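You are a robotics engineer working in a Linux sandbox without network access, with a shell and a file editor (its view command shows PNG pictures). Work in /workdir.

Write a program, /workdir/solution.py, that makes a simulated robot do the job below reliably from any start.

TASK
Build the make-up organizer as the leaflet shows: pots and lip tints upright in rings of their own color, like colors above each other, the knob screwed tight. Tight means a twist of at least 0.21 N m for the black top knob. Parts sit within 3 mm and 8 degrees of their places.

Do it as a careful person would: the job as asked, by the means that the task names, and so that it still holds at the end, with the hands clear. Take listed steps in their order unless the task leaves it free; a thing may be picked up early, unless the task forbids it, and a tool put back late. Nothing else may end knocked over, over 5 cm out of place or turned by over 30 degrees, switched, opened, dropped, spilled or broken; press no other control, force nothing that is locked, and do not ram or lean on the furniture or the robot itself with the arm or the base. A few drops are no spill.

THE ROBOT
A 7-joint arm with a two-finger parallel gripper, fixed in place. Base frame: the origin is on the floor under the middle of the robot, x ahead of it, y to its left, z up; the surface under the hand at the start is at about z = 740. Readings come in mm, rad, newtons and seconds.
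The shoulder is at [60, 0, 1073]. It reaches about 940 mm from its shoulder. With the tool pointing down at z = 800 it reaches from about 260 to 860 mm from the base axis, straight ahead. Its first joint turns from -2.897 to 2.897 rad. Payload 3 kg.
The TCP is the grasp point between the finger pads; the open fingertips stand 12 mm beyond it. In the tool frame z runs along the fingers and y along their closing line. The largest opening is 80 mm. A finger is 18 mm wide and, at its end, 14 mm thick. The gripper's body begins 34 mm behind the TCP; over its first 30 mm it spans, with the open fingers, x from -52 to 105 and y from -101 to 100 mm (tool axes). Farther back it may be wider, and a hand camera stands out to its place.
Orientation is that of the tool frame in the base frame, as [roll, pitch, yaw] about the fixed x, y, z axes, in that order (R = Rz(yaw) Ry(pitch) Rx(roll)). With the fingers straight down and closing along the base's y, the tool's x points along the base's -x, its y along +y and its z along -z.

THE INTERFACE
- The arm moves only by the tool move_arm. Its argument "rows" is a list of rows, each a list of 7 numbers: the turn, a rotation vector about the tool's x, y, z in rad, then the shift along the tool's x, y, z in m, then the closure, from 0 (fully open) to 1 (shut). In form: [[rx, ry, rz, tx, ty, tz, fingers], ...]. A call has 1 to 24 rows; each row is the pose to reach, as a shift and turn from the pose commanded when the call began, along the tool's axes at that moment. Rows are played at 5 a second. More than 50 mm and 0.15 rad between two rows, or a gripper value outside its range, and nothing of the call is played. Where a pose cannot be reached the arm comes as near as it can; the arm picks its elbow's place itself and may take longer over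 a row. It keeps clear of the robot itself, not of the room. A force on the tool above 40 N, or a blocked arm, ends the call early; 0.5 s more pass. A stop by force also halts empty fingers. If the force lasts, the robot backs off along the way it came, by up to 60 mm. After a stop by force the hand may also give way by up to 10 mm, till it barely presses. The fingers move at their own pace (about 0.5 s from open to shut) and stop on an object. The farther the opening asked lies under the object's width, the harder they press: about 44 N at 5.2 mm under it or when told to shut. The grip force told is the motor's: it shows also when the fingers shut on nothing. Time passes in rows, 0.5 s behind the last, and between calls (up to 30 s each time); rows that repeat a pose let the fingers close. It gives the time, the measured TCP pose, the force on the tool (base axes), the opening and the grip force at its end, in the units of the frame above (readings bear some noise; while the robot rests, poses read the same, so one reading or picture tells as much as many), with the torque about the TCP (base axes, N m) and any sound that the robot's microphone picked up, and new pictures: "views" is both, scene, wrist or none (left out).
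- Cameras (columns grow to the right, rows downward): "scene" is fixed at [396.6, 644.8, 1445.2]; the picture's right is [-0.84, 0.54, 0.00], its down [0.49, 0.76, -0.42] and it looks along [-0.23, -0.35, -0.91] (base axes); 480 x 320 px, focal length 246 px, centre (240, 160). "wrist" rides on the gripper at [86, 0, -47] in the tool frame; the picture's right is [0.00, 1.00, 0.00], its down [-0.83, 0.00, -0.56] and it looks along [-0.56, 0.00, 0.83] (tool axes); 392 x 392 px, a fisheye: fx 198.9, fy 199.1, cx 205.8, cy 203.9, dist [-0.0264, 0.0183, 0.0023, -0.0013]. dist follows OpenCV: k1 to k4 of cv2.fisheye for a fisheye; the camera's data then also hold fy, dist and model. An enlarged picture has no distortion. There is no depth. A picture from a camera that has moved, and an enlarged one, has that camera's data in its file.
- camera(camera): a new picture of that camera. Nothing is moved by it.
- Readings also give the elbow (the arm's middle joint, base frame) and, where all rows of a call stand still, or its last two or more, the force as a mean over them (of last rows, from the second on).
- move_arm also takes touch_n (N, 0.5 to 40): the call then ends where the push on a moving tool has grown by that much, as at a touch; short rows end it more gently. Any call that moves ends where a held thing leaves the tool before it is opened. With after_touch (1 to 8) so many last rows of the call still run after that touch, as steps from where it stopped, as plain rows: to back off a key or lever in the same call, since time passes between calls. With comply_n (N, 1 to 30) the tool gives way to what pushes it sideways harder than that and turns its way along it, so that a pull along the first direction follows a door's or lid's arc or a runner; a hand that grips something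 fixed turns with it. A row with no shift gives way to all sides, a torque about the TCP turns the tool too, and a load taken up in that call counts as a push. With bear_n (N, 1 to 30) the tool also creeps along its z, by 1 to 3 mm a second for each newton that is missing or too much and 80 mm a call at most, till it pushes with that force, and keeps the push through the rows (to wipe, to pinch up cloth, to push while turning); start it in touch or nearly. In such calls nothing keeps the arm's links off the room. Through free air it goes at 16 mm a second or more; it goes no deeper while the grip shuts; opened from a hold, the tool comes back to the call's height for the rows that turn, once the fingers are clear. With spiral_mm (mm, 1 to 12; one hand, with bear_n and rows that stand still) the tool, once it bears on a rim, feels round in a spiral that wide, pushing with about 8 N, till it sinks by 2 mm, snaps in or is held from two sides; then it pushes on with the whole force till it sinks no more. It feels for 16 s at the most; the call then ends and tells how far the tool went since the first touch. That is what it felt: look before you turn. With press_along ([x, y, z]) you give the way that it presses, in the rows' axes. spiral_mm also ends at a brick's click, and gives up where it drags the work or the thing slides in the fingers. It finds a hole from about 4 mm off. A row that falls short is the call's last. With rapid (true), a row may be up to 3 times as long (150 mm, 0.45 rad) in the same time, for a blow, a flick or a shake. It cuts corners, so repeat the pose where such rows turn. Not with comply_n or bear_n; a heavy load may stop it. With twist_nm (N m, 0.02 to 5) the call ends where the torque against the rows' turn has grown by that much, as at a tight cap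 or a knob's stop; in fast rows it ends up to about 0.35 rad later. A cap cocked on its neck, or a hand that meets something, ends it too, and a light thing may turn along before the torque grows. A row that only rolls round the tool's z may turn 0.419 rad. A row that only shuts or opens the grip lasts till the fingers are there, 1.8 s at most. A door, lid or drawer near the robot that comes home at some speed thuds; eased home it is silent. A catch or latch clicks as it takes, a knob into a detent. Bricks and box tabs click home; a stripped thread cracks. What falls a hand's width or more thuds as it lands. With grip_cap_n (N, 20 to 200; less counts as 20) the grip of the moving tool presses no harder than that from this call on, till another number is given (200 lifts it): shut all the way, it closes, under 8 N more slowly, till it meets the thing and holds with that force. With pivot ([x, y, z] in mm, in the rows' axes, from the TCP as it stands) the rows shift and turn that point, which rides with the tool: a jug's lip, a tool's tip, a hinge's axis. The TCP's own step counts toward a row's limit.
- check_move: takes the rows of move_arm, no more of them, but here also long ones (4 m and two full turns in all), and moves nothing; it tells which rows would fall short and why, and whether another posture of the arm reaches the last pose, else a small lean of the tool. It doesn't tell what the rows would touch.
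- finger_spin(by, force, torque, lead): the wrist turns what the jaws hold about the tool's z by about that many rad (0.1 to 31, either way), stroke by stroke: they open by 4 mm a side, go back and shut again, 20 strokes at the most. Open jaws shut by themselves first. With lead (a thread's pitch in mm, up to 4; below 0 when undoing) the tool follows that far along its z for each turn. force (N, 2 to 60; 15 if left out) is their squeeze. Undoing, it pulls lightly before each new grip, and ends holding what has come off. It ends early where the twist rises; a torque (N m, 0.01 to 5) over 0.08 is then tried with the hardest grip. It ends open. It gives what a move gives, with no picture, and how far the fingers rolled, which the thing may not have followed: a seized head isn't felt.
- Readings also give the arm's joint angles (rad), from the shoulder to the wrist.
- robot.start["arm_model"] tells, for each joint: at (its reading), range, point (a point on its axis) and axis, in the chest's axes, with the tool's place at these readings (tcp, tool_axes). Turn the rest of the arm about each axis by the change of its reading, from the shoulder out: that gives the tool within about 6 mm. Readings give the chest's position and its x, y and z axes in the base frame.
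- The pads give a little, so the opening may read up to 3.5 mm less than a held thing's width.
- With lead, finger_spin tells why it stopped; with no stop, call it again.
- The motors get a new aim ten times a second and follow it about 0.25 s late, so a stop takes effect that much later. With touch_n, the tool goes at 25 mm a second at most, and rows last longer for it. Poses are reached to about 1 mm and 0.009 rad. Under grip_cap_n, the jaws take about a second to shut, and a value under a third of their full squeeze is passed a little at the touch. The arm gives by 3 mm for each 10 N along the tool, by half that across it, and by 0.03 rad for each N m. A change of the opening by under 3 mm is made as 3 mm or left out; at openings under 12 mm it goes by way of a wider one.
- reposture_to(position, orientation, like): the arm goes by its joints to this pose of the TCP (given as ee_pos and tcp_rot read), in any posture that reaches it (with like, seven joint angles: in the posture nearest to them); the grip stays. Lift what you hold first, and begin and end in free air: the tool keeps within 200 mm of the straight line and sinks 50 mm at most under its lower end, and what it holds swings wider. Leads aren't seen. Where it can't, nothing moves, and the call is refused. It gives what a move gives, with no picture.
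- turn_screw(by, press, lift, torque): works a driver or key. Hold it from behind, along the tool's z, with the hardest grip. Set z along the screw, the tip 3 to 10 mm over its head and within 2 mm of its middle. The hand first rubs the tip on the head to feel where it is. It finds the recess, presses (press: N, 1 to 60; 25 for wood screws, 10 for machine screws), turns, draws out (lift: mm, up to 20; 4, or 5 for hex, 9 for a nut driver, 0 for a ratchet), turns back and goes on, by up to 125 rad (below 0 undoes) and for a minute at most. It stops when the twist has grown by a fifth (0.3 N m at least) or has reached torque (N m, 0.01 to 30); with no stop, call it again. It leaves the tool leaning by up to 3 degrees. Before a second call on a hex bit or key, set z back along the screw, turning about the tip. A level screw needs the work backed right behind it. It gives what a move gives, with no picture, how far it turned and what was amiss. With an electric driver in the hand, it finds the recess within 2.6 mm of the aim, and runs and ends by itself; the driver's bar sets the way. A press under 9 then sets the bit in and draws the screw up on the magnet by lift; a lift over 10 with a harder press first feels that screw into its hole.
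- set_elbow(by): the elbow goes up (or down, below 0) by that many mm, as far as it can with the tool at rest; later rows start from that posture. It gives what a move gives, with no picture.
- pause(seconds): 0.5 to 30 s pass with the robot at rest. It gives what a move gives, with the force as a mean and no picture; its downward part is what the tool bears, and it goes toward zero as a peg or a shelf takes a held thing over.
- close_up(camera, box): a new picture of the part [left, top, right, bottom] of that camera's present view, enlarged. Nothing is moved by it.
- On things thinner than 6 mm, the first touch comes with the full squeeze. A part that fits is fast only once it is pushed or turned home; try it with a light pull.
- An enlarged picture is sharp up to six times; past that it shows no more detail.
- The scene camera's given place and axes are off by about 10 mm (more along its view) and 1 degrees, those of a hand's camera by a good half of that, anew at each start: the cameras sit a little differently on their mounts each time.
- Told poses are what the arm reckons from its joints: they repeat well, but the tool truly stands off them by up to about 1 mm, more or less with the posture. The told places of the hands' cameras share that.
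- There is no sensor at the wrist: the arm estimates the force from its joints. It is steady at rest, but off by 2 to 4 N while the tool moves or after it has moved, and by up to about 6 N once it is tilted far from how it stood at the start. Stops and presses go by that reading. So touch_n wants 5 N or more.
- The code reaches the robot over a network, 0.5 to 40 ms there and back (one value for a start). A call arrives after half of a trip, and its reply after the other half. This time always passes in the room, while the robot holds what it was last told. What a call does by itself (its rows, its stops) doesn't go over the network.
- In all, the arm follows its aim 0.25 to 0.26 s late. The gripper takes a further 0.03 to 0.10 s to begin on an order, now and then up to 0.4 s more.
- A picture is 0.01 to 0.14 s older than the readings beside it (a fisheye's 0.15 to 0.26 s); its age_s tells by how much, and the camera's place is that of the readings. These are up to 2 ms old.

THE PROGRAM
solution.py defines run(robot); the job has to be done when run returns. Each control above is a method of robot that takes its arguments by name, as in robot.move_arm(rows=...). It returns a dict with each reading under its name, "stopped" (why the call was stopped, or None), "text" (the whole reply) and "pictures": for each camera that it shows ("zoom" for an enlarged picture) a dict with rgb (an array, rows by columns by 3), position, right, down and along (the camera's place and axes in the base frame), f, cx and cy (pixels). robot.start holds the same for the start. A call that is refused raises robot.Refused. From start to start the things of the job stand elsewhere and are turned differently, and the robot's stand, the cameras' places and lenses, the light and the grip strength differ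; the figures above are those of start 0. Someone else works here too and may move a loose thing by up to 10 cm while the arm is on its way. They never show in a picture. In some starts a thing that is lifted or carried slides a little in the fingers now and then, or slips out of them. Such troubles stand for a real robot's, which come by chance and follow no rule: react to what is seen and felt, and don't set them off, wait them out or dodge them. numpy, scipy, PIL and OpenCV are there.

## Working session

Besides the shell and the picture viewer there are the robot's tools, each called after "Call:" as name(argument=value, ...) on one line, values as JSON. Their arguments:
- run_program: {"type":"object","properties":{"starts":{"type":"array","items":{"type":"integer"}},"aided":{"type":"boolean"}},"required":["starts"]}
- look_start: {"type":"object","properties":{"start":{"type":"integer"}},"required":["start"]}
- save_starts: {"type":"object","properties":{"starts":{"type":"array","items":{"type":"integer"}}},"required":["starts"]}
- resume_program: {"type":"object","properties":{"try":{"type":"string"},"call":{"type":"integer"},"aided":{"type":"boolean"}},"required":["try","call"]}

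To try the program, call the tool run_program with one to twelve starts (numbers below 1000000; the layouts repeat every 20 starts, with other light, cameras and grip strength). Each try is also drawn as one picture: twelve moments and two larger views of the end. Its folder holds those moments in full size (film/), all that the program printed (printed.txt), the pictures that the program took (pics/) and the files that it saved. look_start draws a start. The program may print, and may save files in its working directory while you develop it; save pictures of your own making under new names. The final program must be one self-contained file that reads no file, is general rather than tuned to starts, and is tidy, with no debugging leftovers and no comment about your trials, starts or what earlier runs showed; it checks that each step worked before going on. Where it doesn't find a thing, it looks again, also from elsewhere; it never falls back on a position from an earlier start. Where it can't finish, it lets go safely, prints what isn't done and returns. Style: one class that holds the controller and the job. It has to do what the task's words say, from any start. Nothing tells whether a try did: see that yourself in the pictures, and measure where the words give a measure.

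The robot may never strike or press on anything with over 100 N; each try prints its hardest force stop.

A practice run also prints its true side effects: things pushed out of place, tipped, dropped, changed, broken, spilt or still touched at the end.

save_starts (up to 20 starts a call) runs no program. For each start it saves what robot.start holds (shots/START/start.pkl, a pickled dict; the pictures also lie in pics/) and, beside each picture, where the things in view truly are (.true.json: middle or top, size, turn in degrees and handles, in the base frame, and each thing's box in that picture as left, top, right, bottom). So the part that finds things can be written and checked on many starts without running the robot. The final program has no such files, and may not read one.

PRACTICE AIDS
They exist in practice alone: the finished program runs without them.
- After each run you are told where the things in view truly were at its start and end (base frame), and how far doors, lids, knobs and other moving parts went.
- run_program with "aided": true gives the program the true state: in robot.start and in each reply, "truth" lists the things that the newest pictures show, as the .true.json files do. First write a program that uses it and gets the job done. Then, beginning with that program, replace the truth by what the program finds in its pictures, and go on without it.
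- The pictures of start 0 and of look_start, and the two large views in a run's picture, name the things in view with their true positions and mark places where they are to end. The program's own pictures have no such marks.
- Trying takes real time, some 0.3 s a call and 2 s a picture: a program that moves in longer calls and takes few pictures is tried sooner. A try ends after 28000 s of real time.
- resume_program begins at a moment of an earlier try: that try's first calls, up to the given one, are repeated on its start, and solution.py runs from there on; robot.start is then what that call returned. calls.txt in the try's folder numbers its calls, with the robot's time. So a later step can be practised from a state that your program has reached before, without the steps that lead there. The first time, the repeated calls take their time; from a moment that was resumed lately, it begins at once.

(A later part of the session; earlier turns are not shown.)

```bash
cd /workdir && cat src/e_find.py
```

```text
    # ------------------------------------------------------------ looking

    def look_around(self, target, distance, radius, count, leans=(0, 0.3), but=None, earlier=()):
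        """Pictures of the target from sides that differ as much as reach and room allow."""
        target = np.asarray(target, float)
        rotations = np.array([downward(heading, lean) for heading in np.arange(16) * np.pi / 8 for lean in leans])
        tools = pose(target - rotations @ (distance * VIEW + CAMERA), rotations)
        points = carry(tools, self.load_points(self.opening))
        tools = tools[(self.postures(tools)[1] > 0.2) & (gaps(points, self.obstacles(self.held)).min(1) > 14)
                      & (points[..., 2].min(1) > 78)]
        if not len(tools):
            return self.look_around(target, distance + 50, radius, count, (0.3, 0, -0.3), but) if distance < 420 else []
        eyes = carry(tools, [CAMERA])[:, 0]
        spots = target + lattice((-8, 8), (-8, 8), (0, 8))
        clear = np.array([(free_run(eye, spots, self.obstacles(but)) > 1).mean() for eye in eyes])
        sides = [unit(self.eye(picture)[:3, 3] - target) for picture in earlier]
        pictures = []
        while len(pictures) < count and clear.max() > -1:
            novelty = np.min([np.linalg.norm(unit(eyes - target) - side, axis=1) for side in sides]
                             + [np.full(len(tools), 0.8)], 0)
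            best = np.argmax(2 * clear + novelty - 0.08 * np.array([apart(t, self.aim)[1] for t in tools]))
            clear[best] = -9
            if self.reachable(tools[best]):
                self.travel(tools[best])
                pictures.append(self.snap(target, radius))
                sides.append(unit(eyes[best] - target))
        return pictures

    def spot_base(self, picture, axes):
        """The best match for the base's four rings in one picture, and its score."""
        views = self.views([picture], [])
        key = np.array([*np.multiply(CORNERS['purple'], POT_RING), PLATE])
        rotations = np.array([yaw(angle) for angle in np.arange(36) * np.pi / 18])
        results = [self.search(BASE, pose(seed - rotations @ key, rotations), views, (5, 5, 0), (0, 0, 0.08))
                   for seed in self.seeds('purple', views, (*axes, [PLATE]))[:12]]
        whole = [result for result in results if self.pixels(views[0], carry(result[1], BASE.skin))[2].mean() > 0.8]
        return max([(0, None)] + whole, key=lambda result: result[0])

    def feel_height(self):
        """Touches the top of the rod, which tells the site's height better than pictures do."""
        tools = pose((0, 0, ROD_TOP + 12), [downward(angle) for angle in QUARTERS])
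        tool = tools[self.postures(tools)[1].clip(None, 0.4).argmax()]
        self.travel(raised(tool, 12), 0)
        touched = self.go(raised(tool, -7), 2, touch_n=5)
        error = self.tool()[2, 3] - tool[2, 3]
        self.go(raised(self.aim, 40))
        self.set_jaws(80)
        felt = touched and abs(error) < 5
        self.set_site(self.site @ pose((0, 0, error * felt)))
        return felt

    def find_site(self):
        """Finds the base, then measures its place and the hand camera's seat from close by."""
        room = np.arange(-100, 1000, 6), np.arange(-1000, 1000, 6)
        for azimuth in (None, 0.8, 0, -0.8, 1.6, -1.6):
            self.set_site(pose((0, 0, 752)))
            self.fixtures, self.leaflet, self.mount = [block((-2000, 2000), (-2000, 2000), (-100, 120))], [], np.eye(4)
            pictures = []
            if azimuth is not None:
                pictures = self.look_around(yaw(azimuth) @ (620, 0, 0), 420, 400, 1, (0.3,))
            pictures.append(self.develop(self.robot.camera(camera='scene')['pictures']['scene'], wrist=False))
            score, found = max((self.spot_base(picture, room) for picture in pictures), key=lambda result: result[0])
            if score < 0.1:
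                continue
            self.set_site(self.site @ found)
            self.fixtures, self.leaflet = BOARD_SOLIDS + BASE_SOLIDS, leaflet(175, 0)
            pictures = self.look_around((0, 0, 20), 310, 160, 1, (0.5, 0.3))
            score, found = self.spot_base(pictures[0], [np.arange(-200, 200, 4)] * 2) if pictures else (0, None)
            if score < 0.15:
                continue
            self.set_site(self.site @ found)
            pictures += self.look_around((0, 0, 20), 290, 120, 3, (-0.2, -0.05), earlier=pictures)
            if self.calibrate(pictures) < 0.25:
                continue
            pictures += self.look_around((0, 0, 20), 260, 120, 3, (0.45, 0.3), earlier=pictures[:1])
            if self.calibrate(pictures) > 0.45:
                if self.feel_height():
                    self.calibrate(pictures, rise=0.05)
                board = lattice(np.r_[-115:-95:5, 95:120:5], np.arange(-120, 100, 8), [0])
                self.board = np.median(np.vstack([view.hsv[v, u][seen] for view in self.views(pictures, self.fixtures)
                                                  for v, u, seen in [self.pixels(view, board)]]), 0)
                return pictures
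        raise RuntimeError('the base was not found')

    def find_leaflet(self, pictures):
        xs, ys = np.arange(165.0, 260), np.arange(-120.0, 121, 10)
        feet = []
        for view in self.views([p for p in pictures if self.eye(p)[0, 3] < 190], self.fixtures):
            white, seen = self.sample(view, lattice(xs, ys, [TABLE]).reshape(len(xs), -1, 3).swapaxes(0, 1), COLORS.index('white'))
            seen = seen > 0
            paper = ndimage.minimum_filter1d(white > 0, 7, origin=-3) & seen
            feet += [(xs[k], y) for k, y, row in zip(paper.argmax(1), ys, seen) if k > 3 and row[:k].all()]
        if len(feet) > 10:
            x, y = np.array(feet).T
            lines = lattice(xs, np.arange(-0.2, 0.2, 0.01))
            foot, slope = lines[(abs(lines[:, :1] + lines[:, 1:] * y - x) < 2).sum(1).argmax()]
            self.leaflet = leaflet(foot - 2, -slope)

    def bore(self, placed, views):
        """How plainly the knob's hole shows as a dark spot where this pose has it, from -1 to 1."""
        points = carry(placed, [(*at, -11) for radius in (1.6, 7.5) for at in radius * circle(12)])
        shades = []
        for view in views:
            v, u, seen = self.pixels(view, points)
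            if seen.all() and unit(points[0] - view.eye[:3, 3]) @ placed[:3, 2] > 0.35:
                hole, face = np.median(view.hsv[v, u, 2].reshape(2, -1), 1) + 0.02
                shades.append(np.clip((0.83 - hole / face) / 0.15, -1, 1))
        return np.sum(shades) / (len(shades) + 0.5)

    def overlap(self, part, placed):
        """A rough measure, in mm, of how far the part would reach into other things at this pose."""
        points = part.shape.skin * 0.9
        if part.flat:
            points = lattice(*[np.arange(1 - side / 2, side / 2, 2.5) for side in part.size * (1, 0.4, 1)])
        points = carry(placed, points)
        inside = np.zeros(len(points), bool)
        for other in self.parts:
            if other is part or other.pose is None:
                continue
            if other is not self.tier:
                inside |= (abs(carry(inv(other.pose), points)) < other.size / 2 + (0.5 if other.flat else -3)).all(1)
            elif not other.done:
                inside |= gaps(points, self.solids_of(other, other.pose)) < 0
        return max(25 * inside.mean(), -5 * gaps(points, CLIP_JAWS).min() - 6, -2 * gaps(points, GROUND).min() - 2)

    def rate(self, part, start, views, solids, reaches=(4, 3, 2, 1.2, 1)):
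        """Fits the part from a rough pose, freely and as resting level. Gives the better score and pose."""
        def scored(placed, support):
            points = carry(placed, np.vstack([part.shape.points[::3], part.shape.skin]))
            air = gaps(points, props, 25)
            feet = points[air < max(air.min(), 0) + 7, :2] - placed[:2, 3]
            overhang = -(feet @ circle(12).T).max(0).min()
            astray = max(air.min() - 5, overhang / 3 - 2, -gaps(points, self.leaflet).min() - 15, EDGE - placed[0, 3])
            astray = max(min(astray, 6), min(self.overlap(part, placed), 12))
            share = 0.62 if part.flat else 0.5
            score = share * support + (1 - share) * self.match(part.shape, placed[None], views)[0] - astray / 20
            score -= 0.2 * max(2 - sum(self.pixels(view, points, np.inf)[2].mean() for view in views), 0)
            return score + (0.1 * self.bore(placed, views) if part.kind == 'knob' else 0), placed

        props = self.fixtures + self.loose_solids(part)
        score, placed = scored(*self.fit(part.shape, start, views, solids, np.repeat((3, 0.1), 3), reaches))
        axis = abs(placed[2, :3]).argmax()
        if part.flat or axis == 2 and abs(placed[2, 2]) > 0.8:
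            level = swing(placed[:3, axis], UP * np.sign(placed[2, axis])) @ placed[:3, :3]
        else:
            axis, level = 0, swing(placed[:3, 2], unit(placed[:3, 2] * (1, 1, 0))) @ placed[:3, :3]
        grounds = np.array(BOARD_SOLIDS[:2] + BASE_BLOCKS[:1])
        height = grounds[beside(placed[None, :3, 3], grounds)[0] < 0, 7].max() + part.size[axis] / 2
        far = part.flat and score < SURE + 0.2
        if abs(height - placed[2, 3]) < 4 + 10 * far and apart(placed, pose(rotation=level))[1] < 0.3 + 0.2 * far:
            resting = scored(*self.fit(part.shape, pose((*placed[:2, 3], height), level), views, solids,
                                       np.array([3, 3, 0.1, 1e-4, 1e-4, 0.1]), reaches if far else reaches[-3:]))
            return max((score, placed), (resting[0] + 0.06, resting[1]), key=lambda result: result[0])
        return score, placed

    def locate(self, part, pictures, low, high, hints=(), decoys=()):
        """The best score and pose for the part, lying in any way between two corners but not at the decoys."""
        if not pictures:
            return 0, None
        solids = self.obstacles(part)
        views = self.views(pictures, solids)
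        turns = np.array([yaw(angle) for angle in np.arange(16) * np.pi / 8])
        stances = {'tier': [turns], 'collar': [turns[:1], turns @ turn([np.pi / 2, 0, 0])]}.get(
            part.kind, [turns, turns @ turn([np.pi / 2, 0, 0])] + [turn([[np.pi, 0, 0]])] * part.round)
        if part.kind != 'tier':
            stances += [Rotation.from_euler('xyz', self.random.uniform(-1, 1, (count, 3)) * (np.pi, pitch, np.pi)).as_matrix()
                        for count, pitch in ([(700, 0.05), (900, 0.5), (900, 1.6)] if part.flat else [(200, 0.1)])]
        keys = part.shape.skin[part.shape.colors == COLORS.index(part.color)]
        seeds = self.seeds(part.color, views, [np.arange(a, b, 6) for a, b in zip(low, high)])
        if len(seeds):
            seeds = seeds[(gaps(seeds, self.fixtures + self.loose_solids(part), 75) < 75) & (gaps(seeds, self.leaflet) > -15)
                          & (gaps(seeds, BASE_BLOCKS[1:]) > 1)]
        in_ring = (np.linalg.norm(abs(seeds[:, :2]) - POT_RING, axis=1) < 27) & (seeds[:, 2] < PLATE + 14)
        finds = [(0, None)]

        def consider(start, views):
            score, placed = self.rate(part, start, views, solids)
            if all(np.linalg.norm(placed[:3, 3] - decoy) > 25 for decoy in decoys):
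                finds.append((score, placed))
                finds.sort(key=lambda find: -find[0])

        for placed in [*hints, *self.slots(part)]:
            if (placed[:3, 3] > low).all() and (placed[:3, 3] < high).all():
                consider(placed, views)
        for count, seed in enumerate(seeds[np.argsort(in_ring, kind='stable')][:14]):
            if finds[0][0] > SURE + (0.37 if part.flat and count < 3 else 0.25):
                break
            near = [view for view in views if self.pixels(view, seed + lattice(*[(-8, 8)] * 3))[2].any()]
            for rotations in stances:
                rotations = rotations[np.arange(max(128, len(rotations))) % len(rotations)]
                shares = self.random.random((len(rotations), 1))
                anchors = self.random.choice(keys, len(rotations)) * shares + keys.mean(0) * (1 - shares)
                poses = pose(seed - (rotations @ anchors[..., None])[..., 0], rotations)
                poses = poses[np.argsort(-self.match(part.shape, poses, near))[:7]]
                spin = np.array([0.3, 0.3, 1]) * min(0.25, 8 / part.size.max())
                if len(rotations) > 128:
                    for _ in range(2):
                        poses = self.search(part.shape, poses, near, 6, 2 * spin[2], 0.3)[1][None]
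                score, placed = self.search(part.shape, poses, near, 3, spin)
                if score > max(0.1, finds[0][0] - 0.35):
                    consider(placed, near)
        if part.kind in SQUAT and finds[0][0] > 0:
            middle = finds[0][1][:3, 3]
            for rotation in (*FLIPS[:2, :3, :3], *turns @ turn([np.pi / 2, 0, 0])):
                consider(pose(middle, rotation), views)
        for _ in range(3 * part.flat):
            score, placed = finds[0]
            for change in NEAR_MISSES if 0 < score < SURE + 0.37 else ():
                consider(placed @ change, views)
            if finds[0][0] < score + 0.02:
                break
        return finds[0]

    def note(self, part, placed):
        """Keeps the part's pose; one whose ends are alike is taken to be the right way up."""
        if placed[2, 2] < 0 and (part.flat or part.kind == 'collar'):
            placed = placed @ pose(rotation=turn([np.pi, 0, 0]))
        part.pose, part.seen = placed, placed[:3, 3]

    def find_in_holders(self, pictures):
        """Finds the rails and dividers that stand in the slots of their holders."""
        parts = [part for part in self.parts if part.flat]
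        for k, part in enumerate(parts):
            part.pose = pose((*HOLDERS[part.kind][k % 4], part.size[2] / 2))
        for part in parts:
            solids = self.obstacles(part)
            views = self.views(pictures, solids)
            placed, support = self.fit(part.shape, part.pose, views, solids, np.array([4, 1, 0.02, 1e-3, 1e-4, 0.01]),
                                       (6, 4, 3, 2, 1.2, 1))
            part.pose = None
            if support + self.match(part.shape, placed[None], views)[0] > 2 * SURE:
                self.note(part, placed)

    def survey(self, pictures, leans=(-0.15, 0.15), zones=ZONES, sure=SURE):
        """Looks over the table for all parts that are missing. Doubtful finds get a closer look."""
        pictures = list(pictures)
        for zone in zones:
            pictures += self.look_around((*zone, 10), 330, 175, 3, leans)
        if all(part.pose is None for part in self.parts):
            self.find_leaflet(pictures)
            self.find_in_holders(pictures)
        for part in sorted(self.parts, key=lambda part: -part.size.prod() * (1 - part.flat)):
            decoys = []
            while part.pose is None and len(decoys) < 3:
                score, placed = self.locate(part, pictures, (-260, -520, -6), (230, 480, 150), decoys=decoys)
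                if score < 0.2:
                    break
                if score > SURE + 0.2:
                    self.note(part, placed)
                elif not self.look_for(part, placed[:3, 3], 30, [placed], sure):
                    decoys.append(placed[:3, 3])

    def look_for(self, part, spot, span, hints=(), sure=SURE):
        """Looks for the part within a span of the spot, and tells whether it is there."""
        part.pose, reach = None, span + part.size.max() / 2
        pictures = self.look_around(spot, 190 + reach, reach, 3, (-0.25, 0.05, 0.3))
        low, high, decoys = spot - reach, spot + reach, []
        while len(decoys) < 3:
            score, placed = self.locate(part, pictures, (*low[:2], max(low[2], -6)), (*high[:2], min(high[2], 150)), hints, decoys)
            if span <= 40 and score > sure:
                self.note(part, placed)
            if span <= 40 or score < 0.15 or self.look_for(part, placed[:3, 3], 15, [placed], sure):
                break
            decoys.append(placed[:3, 3])
        return part.pose is not None

    def find(self, part):
        """Finds a part that is missing: first near to where it was last, then all over the table,
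        and at last with less asked of its looks."""
        for leans, sure in (((0.05, 0.35), SURE), ((-0.35, -0.1), 0.75 * SURE)):
            if part.seen is None or not self.look_for(part, np.array([*part.seen[:2], 25]), 125, sure=sure):
                self.survey([], leans, ZONES + OUTSKIRTS, sure)
            if part.pose is not None:
                return
        raise LookupError(f'the {part.name} was not found')

    def landmark(self):
        """The shape and pose of what shows best where the organizer stands."""
        return (self.tier.shape, self.tier.pose) if self.tier.done else (BASE, self.base)

    def track_base(self):
        """Measures how far the base has slid on the board, and takes all that stands in it along."""
        form, start = self.landmark()
        views = self.views(self.look_around(start[:3, 3], 270, 110, 3, (-0.3, -0.1)), [])
        if not views:
            return
        fits = []
        for rough in (start, self.search(form, start[None], views, (8, 8, 0), (0, 0, 0.12))[1]):
            solids = slid(self.obstacles(self.held), rough @ inv(start))
            fits.append(self.fit(form, rough, views, solids, np.array([2, 2, 0.02, 1e-4, 1e-4, 0.03]), (4, 3, 2, 1.2, 1)))
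        found, support = max(fits, key=lambda result: result[1])
        if support > SURE and np.dot(apart(found, start), (1, 50)) > 1:
            slide = found @ inv(start)
            self.base = slide @ self.base
            self.fixtures = BOARD_SOLIDS + slid(BASE_SOLIDS, self.base)
            for part in self.parts:
                if part.done:
                    self.note(part, slide @ part.pose)

    def confirm(self, part, expected):
        """The part's pose if a picture from here shows it where it is expected, else None."""
        solids = self.obstacles(part)
        views = self.views([self.snap(carry(expected, part.shape.points), 14)], solids)
        spin = 1.5 / part.size.max()
        placed, support = self.fit(part.shape, expected, views, solids, np.array([1.5, 1.5, 0.05, spin / 30, spin / 30, spin]))
        score = 0.75 * support + 0.25 * self.match(part.shape, placed[None], views)[0]
        return placed if score > SURE and apart(placed, expected)[0] < 4 else None
```

```bash
cd /workdir && cat src/f_plan.py
```

```text
    # ------------------------------------------------------------ planning

    def ranked(self, tools, opening, solids, risks):
        """Yields the tool poses that leave room and lie in reach, each after its risk, the safer ones first."""
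        points, least = hand_points(opening), 0.3 if self.held else 1.2
        tools, risks = tools[risks < np.inf], risks[risks < np.inf]
        room = gaps(carry(tools, points[::11]), solids, 8).min(1) if len(tools) else risks
        tools, risks, room = tools[room > least], risks[room > least], room[room > least]
        if len(tools):
            margins = self.postures(tools)[1]
            risks = risks + 0.6 / margins.clip(0.1, 0.6)
            order = [k for k in np.argsort(risks + 7 / room) if margins[k] > least / 10]
            for some in (order[first:first + 40] for first in range(0, len(order), 40)):
                room = gaps(carry(tools[some], points), solids, 8).min(1)
                for risk, k in sorted((risks[k] + 7 / gap, k) for k, gap in zip(some, room) if gap > least):
                    yield risk, tools[k]

    @staticmethod
    def pinches(part, leans, axis):
        """Ways to hold a rail or divider across one of its axes: the width, tool poses, and the length of each hold."""
        x, y, z = part.pose[:3, axis]
        closing = yaw(np.arctan2(y, x)) @ turn([0, -np.clip(np.arcsin(z), -0.25, 0.25), 0])
        rotations = np.array([closing @ downward(side, lean) for side in (-np.pi / 2, np.pi / 2) for lean in leans])
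        steps = [np.arange(3.75, part.size[0] / 2 - 2, 7.5), np.arange(5, 18, 0.75),
                 part.size[2] / 2 + np.array([-9, -5, -3, -1, 1, 4])]
        spots = carry(part.pose, lattice(*[[0] if k == axis else np.r_[-s, s] for k, s in enumerate(steps)]))
        tools = pose(spots[:, None], rotations).reshape(-1, 4, 4)
        inside = (part.size / 2 - abs(carry(inv(part.pose) @ tools, PAD)) + 0.75) / 1.5
        hold = np.delete(inside, axis, 2).clip(0, 1).prod(2).mean(1) * 21
        firm = hold > (5 if axis == 1 else 0.45)
        return abs(closing[:, 0] @ part.pose[:3, :3]) @ part.size, tools[firm], hold[firm]

    @staticmethod
    def grasps(part, leans, ends):
        """Ways to hold another part by its sides or its ends: the width, tool poses, and the length of each hold."""
        centre, axis, (low, high) = part.pose[:3, 3], part.pose[:3, 2], part.stretch
        anchors = centre + np.linspace(low + 3, high - 3, int((high - low) / 6) + 1)[:, None] * axis
        if ends:
            closings, axis, low, high, anchors = [axis], UP, 3 - part.width / 2, part.width / 2 - 3, [centre, centre + 4 * UP]
        elif not part.round:
            closings = part.pose[:3, :2].T
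        elif abs(axis[2]) > 0.995:
            closings = [yaw(angle)[0] for angle in np.arange(12) * np.pi / 12]
        else:
            closings = [np.cross(axis, UP)]
        rotations = np.array([downward(np.arctan2(y, x) + side, lean) for x, y, _ in closings
                              for side in (-np.pi / 2, np.pi / 2) for lean in leans])
        depths = np.array([0.0, 3, 6, 8, 10])
        i, j, k = lattice(*[range(len(a)) for a in (rotations, anchors, depths)]).astype(int).T
        rotations, anchors = rotations[i], np.array(anchors)[j]
        steps = np.arange(-20.0, 21)
        along = ((anchors - centre) @ axis)[:, None] + steps
        x, z = np.moveaxis(steps[:, None] * (axis @ rotations)[:, None, ::2], -1, 0)
        inset = np.min([9 - abs(x), 12 - z - depths[k, None], 9 + z + depths[k, None]], 0)
        hold = ((inset / 4).clip(0, 1) * (along >= low) * (along <= high)).sum(1)
        tools = pose(anchors - depths[k, None] * rotations[:, :, 2], rotations)
        return part.size[2] if ends else part.width, tools[hold > 5], hold[hold > 5]

    def ways(self, part, stance, leans):
        """The ways to hold the part from which it could be brought to the stance."""
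        slopes = abs(part.pose[2, :3])
        if part.flat:
            return [self.pinches(part, leans, axis) for axis in {'place': [1], 'stand': [0, 1], 'prop': [2], 'lie': [0, 2]}[stance]
                    if slopes[axis] < (0.75 if axis == 1 or stance == 'lie' else 0.3) and part.size[axis] < 75]
        by_ends = stance == 'lie' and slopes[2] < 0.15 and part.size[2] < 50
        return [self.grasps(part, leans, ends) for ends in range(1 + by_ends)]

    def grips(self, part, stance):
        """The grips for which there is room round the part, each with its risk. In a tight spot the jaws open less."""
        leans = [-0.42, -0.28, -0.14, -0.07, 0, 0.07, 0.14, 0.28, 0.42] if stance == 'place' else np.arange(-8, 9) * 0.125
        grips = {}
        for width, tools, hold in self.ways(part, stance, leans):
            arms = (part.pose[:3, 3] - tools[:, :3, 3]) * (1, 1, 0)
            risks = 60 / (hold.clip(0, 16) + 2) + np.linalg.norm(arms, axis=1) / 40 + 1.5 * tools[:, 2, 0] ** 2
            if part.flat:
                risks += ((arms * tools[:, :3, 0]).sum(1) + part.size[0] / 2 - 50).clip(0) / 30
            points = hand_points(min(width + 7, 80))
            for spare, extra in ((12, 0), (6, 2), (24, 4)):
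                gape = min(width + spare, 80)
                for risk, tool in self.ranked(tools, gape, self.obstacles(), risks + extra):
                    held = (inv(tool) @ part.pose)[:3] * (25, 25, 25, 0.5)
                    grips.setdefault(tuple(np.round(held[:, 2 * part.round:]).ravel()),
                                     Record(pose=inv(part.pose) @ tool, width=width, gape=gape, points=points, risk=risk))
                if len(grips) > 40:
                    break
        return grips.values()

    def plan_drag(self, part):
        """The pose in which the shut fingers can press on the part, and a shift that leaves room to grip it."""
        solids, points = self.obstacles(part), carry(part.pose, np.vstack([part.shape.skin, part.shape.points[::4]]))
        spots = carry(part.pose, np.outer((0, -0.2, 0.2, -0.4, 0.4), part.size * np.eye(3)[part.size.argmax()]))
        for spot in spots:
            spot[2] = points[np.linalg.norm((points - spot)[:, :2], axis=1) < 16, 2].max(initial=spot[2]) + 12
        presses = pose(spots[:, None], [downward(heading) for heading in np.arange(12) * np.pi / 6]).reshape(-1, 4, 4)
        presses = [tool for _, tool in self.ranked(presses, 0, solids, np.repeat((0.0, 1, 1, 3, 3), 12))]
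        dragged = Record(**vars(part))
        if part.flat:
            face = part.pose[:3, 1]
            dragged.pose = pose(part.pose[:3, 3], swing(face, np.copysign(UP, face[2])) @ part.pose[:3, :3])
        ways = [way for stance in part.stances[1:] for way in self.ways(dragged, stance, [0])]
        least, fingers = min(gaps(points + 4 * UP, solids).min(), 2.2) - 0.7, hand_points(0)[::3]
        along = np.arctan2(*(spots[2] - spots[1])[1::-1])
        for spare, length, angle in lattice((20, 10), (20, 40, 60, 85, 110), along + np.arange(24) * np.pi / 12):
            path = np.linspace(0, length, 13)[:, None, None] * yaw(angle)[:, 0]
            shift = path[-1, 0]
            if (gaps(points + path + 4 * UP, solids).min() > least and (points + shift)[:, 0].min() > EDGE + 20 and any(
                    next(self.ranked(pose(shift) @ tools, min(width + spare, 80), solids, 0 * hold), None) for width, tools, hold in ways)):
                for tool in presses:
                    if gaps(carry(tool, fingers) + path * (1 + 5 / length), solids).min() > 1 and self.reachable(tool, pose(shift) @ tool):
                        return tool, shift
        return None, None

    def places(self, part):
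        """All poses in which the part would be in its place."""
        if part.flat:
            radius = 81.15 if part.kind == 'rail' else 42.7
            taken = [other.pose[:2, 3] for other in self.parts if other.done and other.kind == part.kind and other is not part]
            middles = [(yaw(angle) @ (radius, 0, part.level), angle + (part.kind == 'rail') * np.pi / 2) for angle in QUARTERS]
            places = [self.base @ pose(middle, yaw(angle)) @ flip for middle, angle in middles for flip in FLIPS]
            return np.array([place for place in places if all(np.linalg.norm(place[:2, 3] - other) > 10 for other in taken)])
        middle, count = np.zeros(2), (72 if self.held else 24) if part.round else 1
        if part.kind == 'pot':
            middle = np.multiply(CORNERS[part.color], POT_RING)
        elif part.kind == 'tint':
            middle = carry(inv(self.base) @ self.tier.pose, [*np.multiply(CORNERS[part.color], TINT_RING), 0])[:2]
        return self.base @ pose((*middle, part.level), [yaw(angle) for angle in np.arange(count) * 2 * np.pi / count])

    def slots(self, part):
        """The poses in which a rail or divider would stand in a free slot of its holder."""
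        slots = [pose((*at, part.size[2] / 2)) for at in HOLDERS.get(part.kind, ())]
        return [slot for slot in slots if gaps(carry(slot, part.shape.skin), self.loose_solids(part)).min() > 8]

    def pusher(self, rim, solids):
        """The tool pose from which the open fingers can push what is propped at this place of the rim, or None."""
        tools = rim @ pose((0, 44, TABLE + 13.5), [downward(side, 0.1 * np.sign(side)) for side in (-np.pi / 2, np.pi / 2)])
        for _, tool in self.ranked(tools, 50, solids[2:], np.zeros(2)):
            if gaps(carry(pose(-30 * rim[:3, 1]) @ tool, hand_points(50)), solids[2:]).min() > 3:
                return tool
        return None

    def in_place(self, part):
        places = self.places(part)
        place = places[np.argmin([np.dot(apart(place, part.pose), (1, 30)) for place in places])]
        angle = np.arccos(min(part.pose[2, 2], 1)) if part.round else apart(place, part.pose)[1]
        return apart(place, part.pose)[0] < 2.7 and angle < (0.04 if part.kind == 'rail' else 0.1)

    def resting(self, part, grip, stance):
        """The risk and the tool pose of the safest way to let the part stand or lie at the origin.
        Where the fingers would meet the floor first, it may be let go from a little higher."""
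        allowed = ((0, 2), (3, 25))[stance == 'lie'][self.held is not None]
        x, y, z = grip.pose[1 if part.flat and stance != 'stand' else 2, :3]
        lean = np.arctan2(x, -z) if abs(y) < 0.7 else np.pi / 2
        if part.flat or part.kind == 'collar' or stance == 'lie':
            lean = wrap(2 * lean + np.pi * (stance == 'lie' and not part.flat)) / 2
        elif stance == 'upend':
            lean = wrap(lean + np.pi)
        options = []
        for share in (0, 0.35, 0.7, 1):
            slant = np.sign(lean) * min(abs(lean), share * part.slant / (1 + (stance == 'lie')))
            tool = pose(rotation=downward(0, lean - slant))
            placed = tool @ inv(grip.pose)
            tool[:3, 3] -= (*placed[:2, 3], carry(placed, part.shape.points)[:, 2].min())
            room = carry(tool, grip.points)[:, 2].min()
            fall = max(1.3 - room, 0)
            risk = 7 / min(room + fall, 8) + 6 * abs(slant) + abs(lean) + 4 * fall
            options.append((risk if fall <= allowed else np.inf, raised(tool, fall)))
        return min(options, key=lambda option: option[0])

    def berth(self, part, grip, stance):
        """The risk and the tool pose of the safest way to put the part in its place, or to stand
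        or lay it on a free spot."""
        solids = self.obstacles(part)
        if stance == 'place':
            places = self.places(part)
            tools = places @ pose(rotation=yaw(part.round * np.arctan2(*grip.pose[:2, 1]))) @ grip.pose
            eyes = carry(tools, [CAMERA])[:, 0]
            hidden = [free_run(eye, np.array([(*place[:2, 3], part.level)]), solids)[0] < 1
                      for eye, place in zip(eyes, places)]
            leans = np.arccos(-tools[:, 2, 2].clip(-1, 1))
            risks = np.where(leans < 1.6, 4 * leans + 2 * np.array(hidden), np.inf)
        elif stance == 'prop':
            risk, tool = self.resting(part, grip, stance)
            free = gaps(carry(RIM, lattice(np.arange(-85, 86, 5), (-10, 5, 20, 35), [0])), solids[2:], 30).min(1)
            good = [k for k in np.flatnonzero(free > 4) if self.pusher(RIM[k], solids) is not None]
            tools = (RIM[good, None] @ pose((0, OVERHANG, 0), [yaw(0), yaw(np.pi)]) @ tool).reshape(-1, 4, 4)
            risks = risk + np.repeat(10 / free[good] + np.linalg.norm(RIM[good, :3, 3] - part.seen, axis=1) / 400, 2)
        else:
            risk, tool = self.resting(part, grip, stance)
            spots = lattice(np.arange(-130, 131, 43), np.arange(-450, 451, 45), [0])
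            board = beside(spots, np.array(BOARD_SOLIDS[1:2]))[:, 0]
            spots[:, 2] = TABLE * (board > 0)
            free = beside(spots, np.array(solids[2:])).min(1) - part.size.max() / 2
            good = (free > 25) & (abs(board) > part.size.max() / 2 + np.where(board > 0, 25, 4))
            i, j = lattice(np.flatnonzero(good), range(12)).astype(int).T
            tools = pose(spots[i], np.array([yaw(angle) for angle in np.arange(12) * np.pi / 6])[j]) @ tool
            risks = risk + 100 / free[i].clip(1, 110) + np.linalg.norm(spots[i] - part.seen, axis=1) / 400
            if stance == 'lie' and part.round:
                home = (self.shoulder() - spots[i]) * (1, 1, 0)
                risks += abs(np.linalg.norm(home, axis=1) - 560) / 80 - 3 * (tools[:, :3, :3] @ grip.pose[2, :3] * unit(home)).sum(1)
        risks = risks + 0.05 * np.linalg.norm(tools[:, :3, 0] - self.aim[:3, 0], axis=1)
        return next(self.ranked(tools, min(grip.width + 7, 80), solids, risks), (np.inf, None))

    def plan(self, part, stance):
        """The safest grip with which the part can be taken and brought to the stance, or None."""
        least = [(grip.risk + 1.9 + (0 if stance == 'place' else self.resting(part, grip, stance)[0]), grip)
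                 for grip in self.grips(part, stance)]
        best, limit = None, np.inf
        for bound, grip in sorted(least, key=lambda entry: entry[0])[:500 if stance == 'place' else 25]:
            if bound >= limit:
                break
            risk, tool = self.berth(part, grip, stance)
            if grip.risk + risk < limit and self.reachable(part.pose @ grip.pose, tool):
                best, limit = grip, grip.risk + risk - 0.3
        return best
```

```bash
cd /workdir && cat src/g_job.py
```

```text
    # ------------------------------------------------------------ handling

    def take(self, part, grip):
        """Comes over the part, sees that it is still there, and grips it."""
        self.travel(raised(part.pose @ grip.pose, 45), grip.gape)
        placed = self.confirm(part, part.pose)
        if placed is None:
            part.pose = None
            raise RuntimeError(f'the {part.name} is not where it was')
        by_edges = part.flat and abs(grip.pose[1, 1]) < 0.5
        pick = raised(placed @ grip.pose, -1.2 * by_edges)
        self.go(raised(pick, 30), rest=0)
        blocked = self.go(pick, 10, 1, touch_n=8) and self.tool()[2, 3] > pick[2, 3] + 2.5
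        if not blocked:
            self.set_jaws(0)
        opening = self.reading['opening']
        if blocked or not min(grip.width, part.size[1]) - (3 if part.flat else 4) < opening < grip.width + 2.5:
            self.set_jaws(grip.gape)
            part.pose = None
            raise RuntimeError(f'the fingers missed the {part.name}')
        held = inv(self.tool()) @ placed
        held[1, 3] = 0
        square = abs(part.size - opening).argmin() if part.flat else abs(held[1, :3]).argmax()
        if part.round and abs(held[1, 2]) < 0.7:
            held[:3, :3] = swing(held[:3, 2], unit(held[:3, 2] * (1, 0, 1))) @ held[:3, :3]
        else:
            held[:3, :3] = swing(held[:3, square], np.array([0, np.copysign(1, held[1, square]), 0])) @ held[:3, :3]
        if part.flat:
            grip.width = part.size[square]
        grip.pose, grip.settled, grip.opening = inv(held), inv(held), opening
        self.held, self.grip, part.pose, part.done = part, grip, None, False

    def lift(self, height):
        """Lifts the held part, and tells whether it came along. A knob stays if its thread has caught."""
        if self.held.kind == 'knob' and self.go(raised(self.aim, 8), 2, 0, touch_n=8):
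            return False
        self.go(raised(self.aim, height), 9, 0)
        return True

    def gauge(self, picture):
        """Measures how the part sits in the fingers, and tells whether it has slid."""
        part, tool = self.held, self.tool()
        held, solids = inv(self.grip.settled), self.obstacles()
        views = self.views([picture], solids)

        def fitted(start, freedom, reaches):
            placed, support = self.fit(part.shape, start, views, solids, np.array(freedom), reaches, tool[:3, :3])
            aside = np.linalg.norm((placed @ self.grip.settled - tool)[:2, 3])
            return support + self.match(part.shape, placed[None], views)[0] / 3 - np.clip(aside - 1.5, 0, 4) * 0.03, placed

        score, placed = fitted(tool @ held, (0.4, 0.4, 0.4, 0.005, 0.004, 0.005), (1.5, 1.2, 1))
        slides = self.random.normal(size=(900, 3)) * (4, 5, 0.1)
        slides[600:, 2] = np.linspace(-1.3, 1.3, 300)
        tries = tool @ np.array([nudge((x, 0, z, 0, pitch, 0)) for x, z, pitch in slides]) @ held
        starts = [raised(tool @ held, -drop) for drop in (0, 4, 8, 12)]
        starts += list(tries[np.argsort(-self.match(part.shape, tries, views))[:6 if score > 0.7 else 30]])
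        better, shifted = max((fitted(start, (3, 0.4, 4, 0.005, 0.08, 0.005), (4, 3, 2, 1.2, 1)) for start in starts),
                           key=lambda result: result[0])
        has_slid = better > score + 0.07 and np.dot(apart(shifted, placed), (1, 30)) > 1.8
        self.grip.pose = inv(shifted if has_slid else placed) @ tool
        if has_slid:
            self.grip.settled = self.grip.pose
        return has_slid

    def hover(self, stance):
        """Brings the part over its berth, allowing for how it sits in the fingers. Gives the stance
        that is still to be had, the part's pose in it, and a picture of both."""
        part = self.held
        for _ in range(4):
            ladder = part.stances[part.stances.index(stance):]
            stance, tool = next(((s, tool) for s in ladder for tool in [self.berth(part, self.grip, s)[1]]
                                 if tool is not None), (stance, None))
            if tool is None:
                raise RuntimeError(f'there is no room to put the {part.name} down')
            target = tool @ inv(self.grip.pose)
            self.travel(raised(tool, 16 + (part.entry - part.level + part.size[2] / 2 if stance == 'place' else 4)))
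            points = carry(self.aim @ inv(self.grip.pose), part.shape.points)
            picture = self.snap(np.vstack([points, points - 18 * UP]), 26 if part.round else 14)
            if not self.gauge(picture):
                break
        return stance, target, picture

    def align(self, target, picture):
        """The target as the picture shows it, which is free of the arm's own errors."""
        part = self.held
        solids = self.obstacles() + self.solids_of(part, self.tool() @ inv(self.grip.pose))
        form, start = self.landmark()
        found = self.fit(form, start, [picture], solids, np.array([0.8, 0.8, 0.3, 1e-3, 1e-3, 0.004]), (2, 1.2, 1))[0]
        return pose((found @ inv(start) @ target)[:3, 3], found[:3, :3] @ start[:3, :3].T @ target[:3, :3])

    def height_over(self, target):
        return (self.tool() @ inv(self.grip.pose))[2, 3] - target[2, 3]

    def lower(self, target):
        """Lowers the part till it stands at the target's height or something keeps it up. Tells how high it stays."""
        height = self.height_over(target)
        for _ in range(4):
            self.go(raised(self.aim, -height - 2.5), 4, touch_n=7)
            before, height = height, self.height_over(target)
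            if height < 2.5 or height > before - 1.5:
                break
        return height

    def push_upright(self, part, propped):
        """Pushes the lower edge of a propped part to the board's rim, so that the part rises upright."""
        rim = RIM[np.linalg.norm(RIM[:, :3, 3] - propped[:3, 3], axis=1).argmin()]
        tool = self.pusher(rim, self.obstacles())
        if tool is not None and self.reachable(tool):
            self.travel(raised(tool, 45), 50)
            self.go(raised(tool, 10), 10, 0, touch_n=8)
            self.go(raised(tool, -5), 2, touch_n=5)
            self.go(raised(self.tool(), 1.5), 1)
            self.go(pose(-33 * rim[:3, 1]) @ self.aim, 2, touch_n=10)
            self.go(pose(8 * rim[:3, 1] + 2 * UP) @ self.aim, 2, 0)
            self.go(raised(self.aim, 60), 15)
        return rim @ pose((0, 2.5, TABLE + part.size[2] / 2))

    def feel_in(self):
        """Lets the tool feel round for the opening, and push the part in."""
        self.reading = self.robot.move_arm(rows=self.rows([self.aim] * 2), views='none', bear_n=9, spiral_mm=4,
                                           press_along=(-self.aim[2, :3]).tolist())
        self.aim = self.tool()

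    def insert(self, target):
        """Lowers the part into its place, or the knob onto its thread, and tells whether it went in."""
        part = self.held
        rise = part.entry - part.level + part.size[2] / 2 + 3
        self.settle(raised(target @ self.grip.pose, rise), part.size[0] / 2 * (not part.round))
        seat = raised(target, THREAD * (part.kind == 'knob'))
        if self.lower(seat) > 2.5 and not part.flat:
            self.feel_in()
        return self.height_over(seat) < (8 if part.flat else 2.5) or not self.lift(rise + 13 - self.height_over(target))

    def tighten(self):
        """Grips the knob anew on its axis and screws it down. Tells whether it is tight."""
        middle, self.held = self.held.seen, None
        self.set_jaws(self.grip.width + 10)
        untwist = np.clip(self.reading['joint angles'][6] + 1.4, -2.8, 2.8)
        self.settle(pose(middle + 7 * UP, downward(np.arctan2(-self.aim[0, 1], self.aim[1, 1]) + untwist)))
        for _ in range(5):
            self.reading = self.robot.finger_spin(by=31, force=25, torque=0.33, lead=1.25)
            self.aim, self.opening = self.tool(), self.reading['opening']
            if 'torque' in (self.reading['stopped'] or '') and self.reading['fingers rolled'] < 1:
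                return True
        return False

    def let_go(self):
        """Opens the fingers and rises."""
        self.held = None
        self.set_jaws(max(self.grip.width + 7, self.reading['opening']))
        self.play(self.line(raised(self.aim, 20), 10) + [raised(self.aim, 35)] + [raised(self.aim, 50)] * 3)

    def deliver(self, stance):
        """Puts the held part in its place, or down on a free spot."""
        for count, shift in enumerate((*SHIFTS[:None if self.held.flat else 4], None)):
            if count == 3:
                self.track_base()
            stance, target, picture = self.hover(stance if shift or stance != 'place' else 'stand')
            if stance != 'place':
                self.go(raised(self.aim, -self.height_over(target) - 6), 4, touch_n=6)
                break
            if self.insert(self.align(target, picture) @ pose((*shift, 0))):
                break
        self.leave(stance, target)

    def leave(self, stance, target):
        """Lets go of the part where it has arrived, and looks at how it came to rest."""
        part = self.held
        part.seen = (self.tool() @ inv(self.grip.pose))[:3, 3]
        screwed = part.kind == 'knob' and stance == 'place'
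        firm = not screwed or self.tighten()
        self.let_go()
        if screwed:
            self.track_base()
            target = self.places(part)[0]
        if stance == 'prop':
            target = self.push_upright(part, target)
        placed = self.confirm(part, target) if stance == 'place' else None
        if placed is not None:
            self.note(part, placed)
        if placed is None or not self.in_place(part):
            self.look_for(part, part.seen, 25, [target])
        part.done = stance == 'place' and firm and part.pose is not None and self.in_place(part)

    # ------------------------------------------------------------ the job

    def move(self, part, stance):
        grip = self.plan(part, stance)
        if grip:
            self.take(part, grip)
            if self.lift(30):
                self.deliver(stance)
            else:
                self.leave('place', None)
        return bool(grip)

    def drag(self, part):
        """Draws a part that lies too near to other things into the open, with the shut fingers pressed on it."""
        press, shift = self.plan_drag(part)
        if press is None:
            return False
        self.travel(raised(press, 25), 0)
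        if self.go(raised(press, -6), 5, touch_n=5):
            self.go(raised(self.tool(), -3))
            self.go(pose(shift + 6 * unit(shift)) @ self.aim, 4, 2, touch_n=14)
        self.go(raised(self.aim, 40), 10)
        self.look_for(part, part.seen + shift / 2, 40)
        return True

    def advance(self, parts):
        """Takes one of the parts a step nearer to its place, or else clears room round it."""
        for part in self.parts:
            if part.pose is None and (part.seen is not None or any(part is other for other in parts)):
                self.find(part)
        on_base = [part for part in parts if abs(carry(part.pose, part.shape.points)[:, :2]).max(1).min() < 90]
        for group in (on_base, parts):
            for rung in range(4):
                if any((rung or part.pose[2, 2] > 0.8) and self.move(part, stance)
                       for part in group for stance in part.stances[rung:rung + 1]):
                    return
            if any(self.drag(part) for part in group):
                return
        others = [other for other in self.parts if other.pose is not None and not other.done and other.kind != parts[0].kind
                  and apart(other.pose, parts[0].pose)[0] < 170 and other.round]
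        for other in sorted(others, key=lambda other: apart(other.pose, parts[0].pose)[0]):
            if any(self.move(other, stance) for stance in other.stances[1:]):
                return
        parts[0].pose = None
        raise RuntimeError(f'the {parts[0].name} cannot be gripped')

    def back_off(self):
        """After a step that went wrong: rises, and puts down what is still in the fingers."""
        if self.tool()[2, 3] < 200:
            self.go(raised(self.tool(), 40), 15)
        if self.held:
            self.deliver('stand')

    def pursue(self, open_task):
        """Works on the parts of which the test is true, until there are none."""
        troubled = False
        for _ in range(45):
            try:
                if troubled:
                    self.back_off()
                troubled, parts = False, list(filter(open_task, self.parts))
                if not parts:
                    return
                self.advance(parts)
            except RuntimeError as trouble:
                print(f'Trying again: {trouble}.')
                troubled = True
        raise LookupError(f'the {parts[0].name} would not go in')

    def inspect(self):
        """Looks the top of the organizer over, and takes back what does not stand in its place."""
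        pictures = self.look_around((0, 0, 100), 230, 90, 3, (-0.2, 0.1))
        for part in self.parts:
            if part.kind in ('knob', 'tint'):
                solids = self.obstacles(part)
                score, placed = self.rate(part, part.pose, self.views(pictures, solids), solids)
                self.note(part, placed)
                if score < SURE or not self.in_place(part):
                    part.done = self.look_for(part, part.seen, 25) and self.in_place(part)

    def build(self):
        self.survey(self.find_site())
        if any(part.pose is None for part in self.parts):
            self.survey([], (0.05, 0.35), ZONES + OUTSKIRTS)
        self.pursue(lambda part: part.kind in SQUAT and part.pose is not None and part.pose[2, 2] <= 0.8)
        for kind in KINDS:
            self.pursue(lambda part: part.kind == kind and not part.done)
        self.inspect()
        self.pursue(lambda part: not part.done)

    def give_up(self):
        """Sets down whatever is still in the fingers, and lifts the hand clear."""
        for step in (self.back_off, lambda: self.held and self.go(raised(self.aim, -250), 5, touch_n=5),
                     lambda: self.held and self.let_go(), lambda: self.go(raised(self.aim, 60))):
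            try:
                step()
            except (RuntimeError, self.robot.Refused) as trouble:
                print(f'While stopping: {trouble}.')

    def work(self):
        try:
            self.build()
        except (LookupError, RuntimeError, self.robot.Refused) as trouble:
            print(f'Stopping: {trouble}.')
            self.give_up()
        missing = [part.name for part in self.parts if not part.done]
        print(f'Not done: {", ".join(missing)}.' if missing else 'The organizer is built.')


def run(robot):
    Organizer(robot).work()
```

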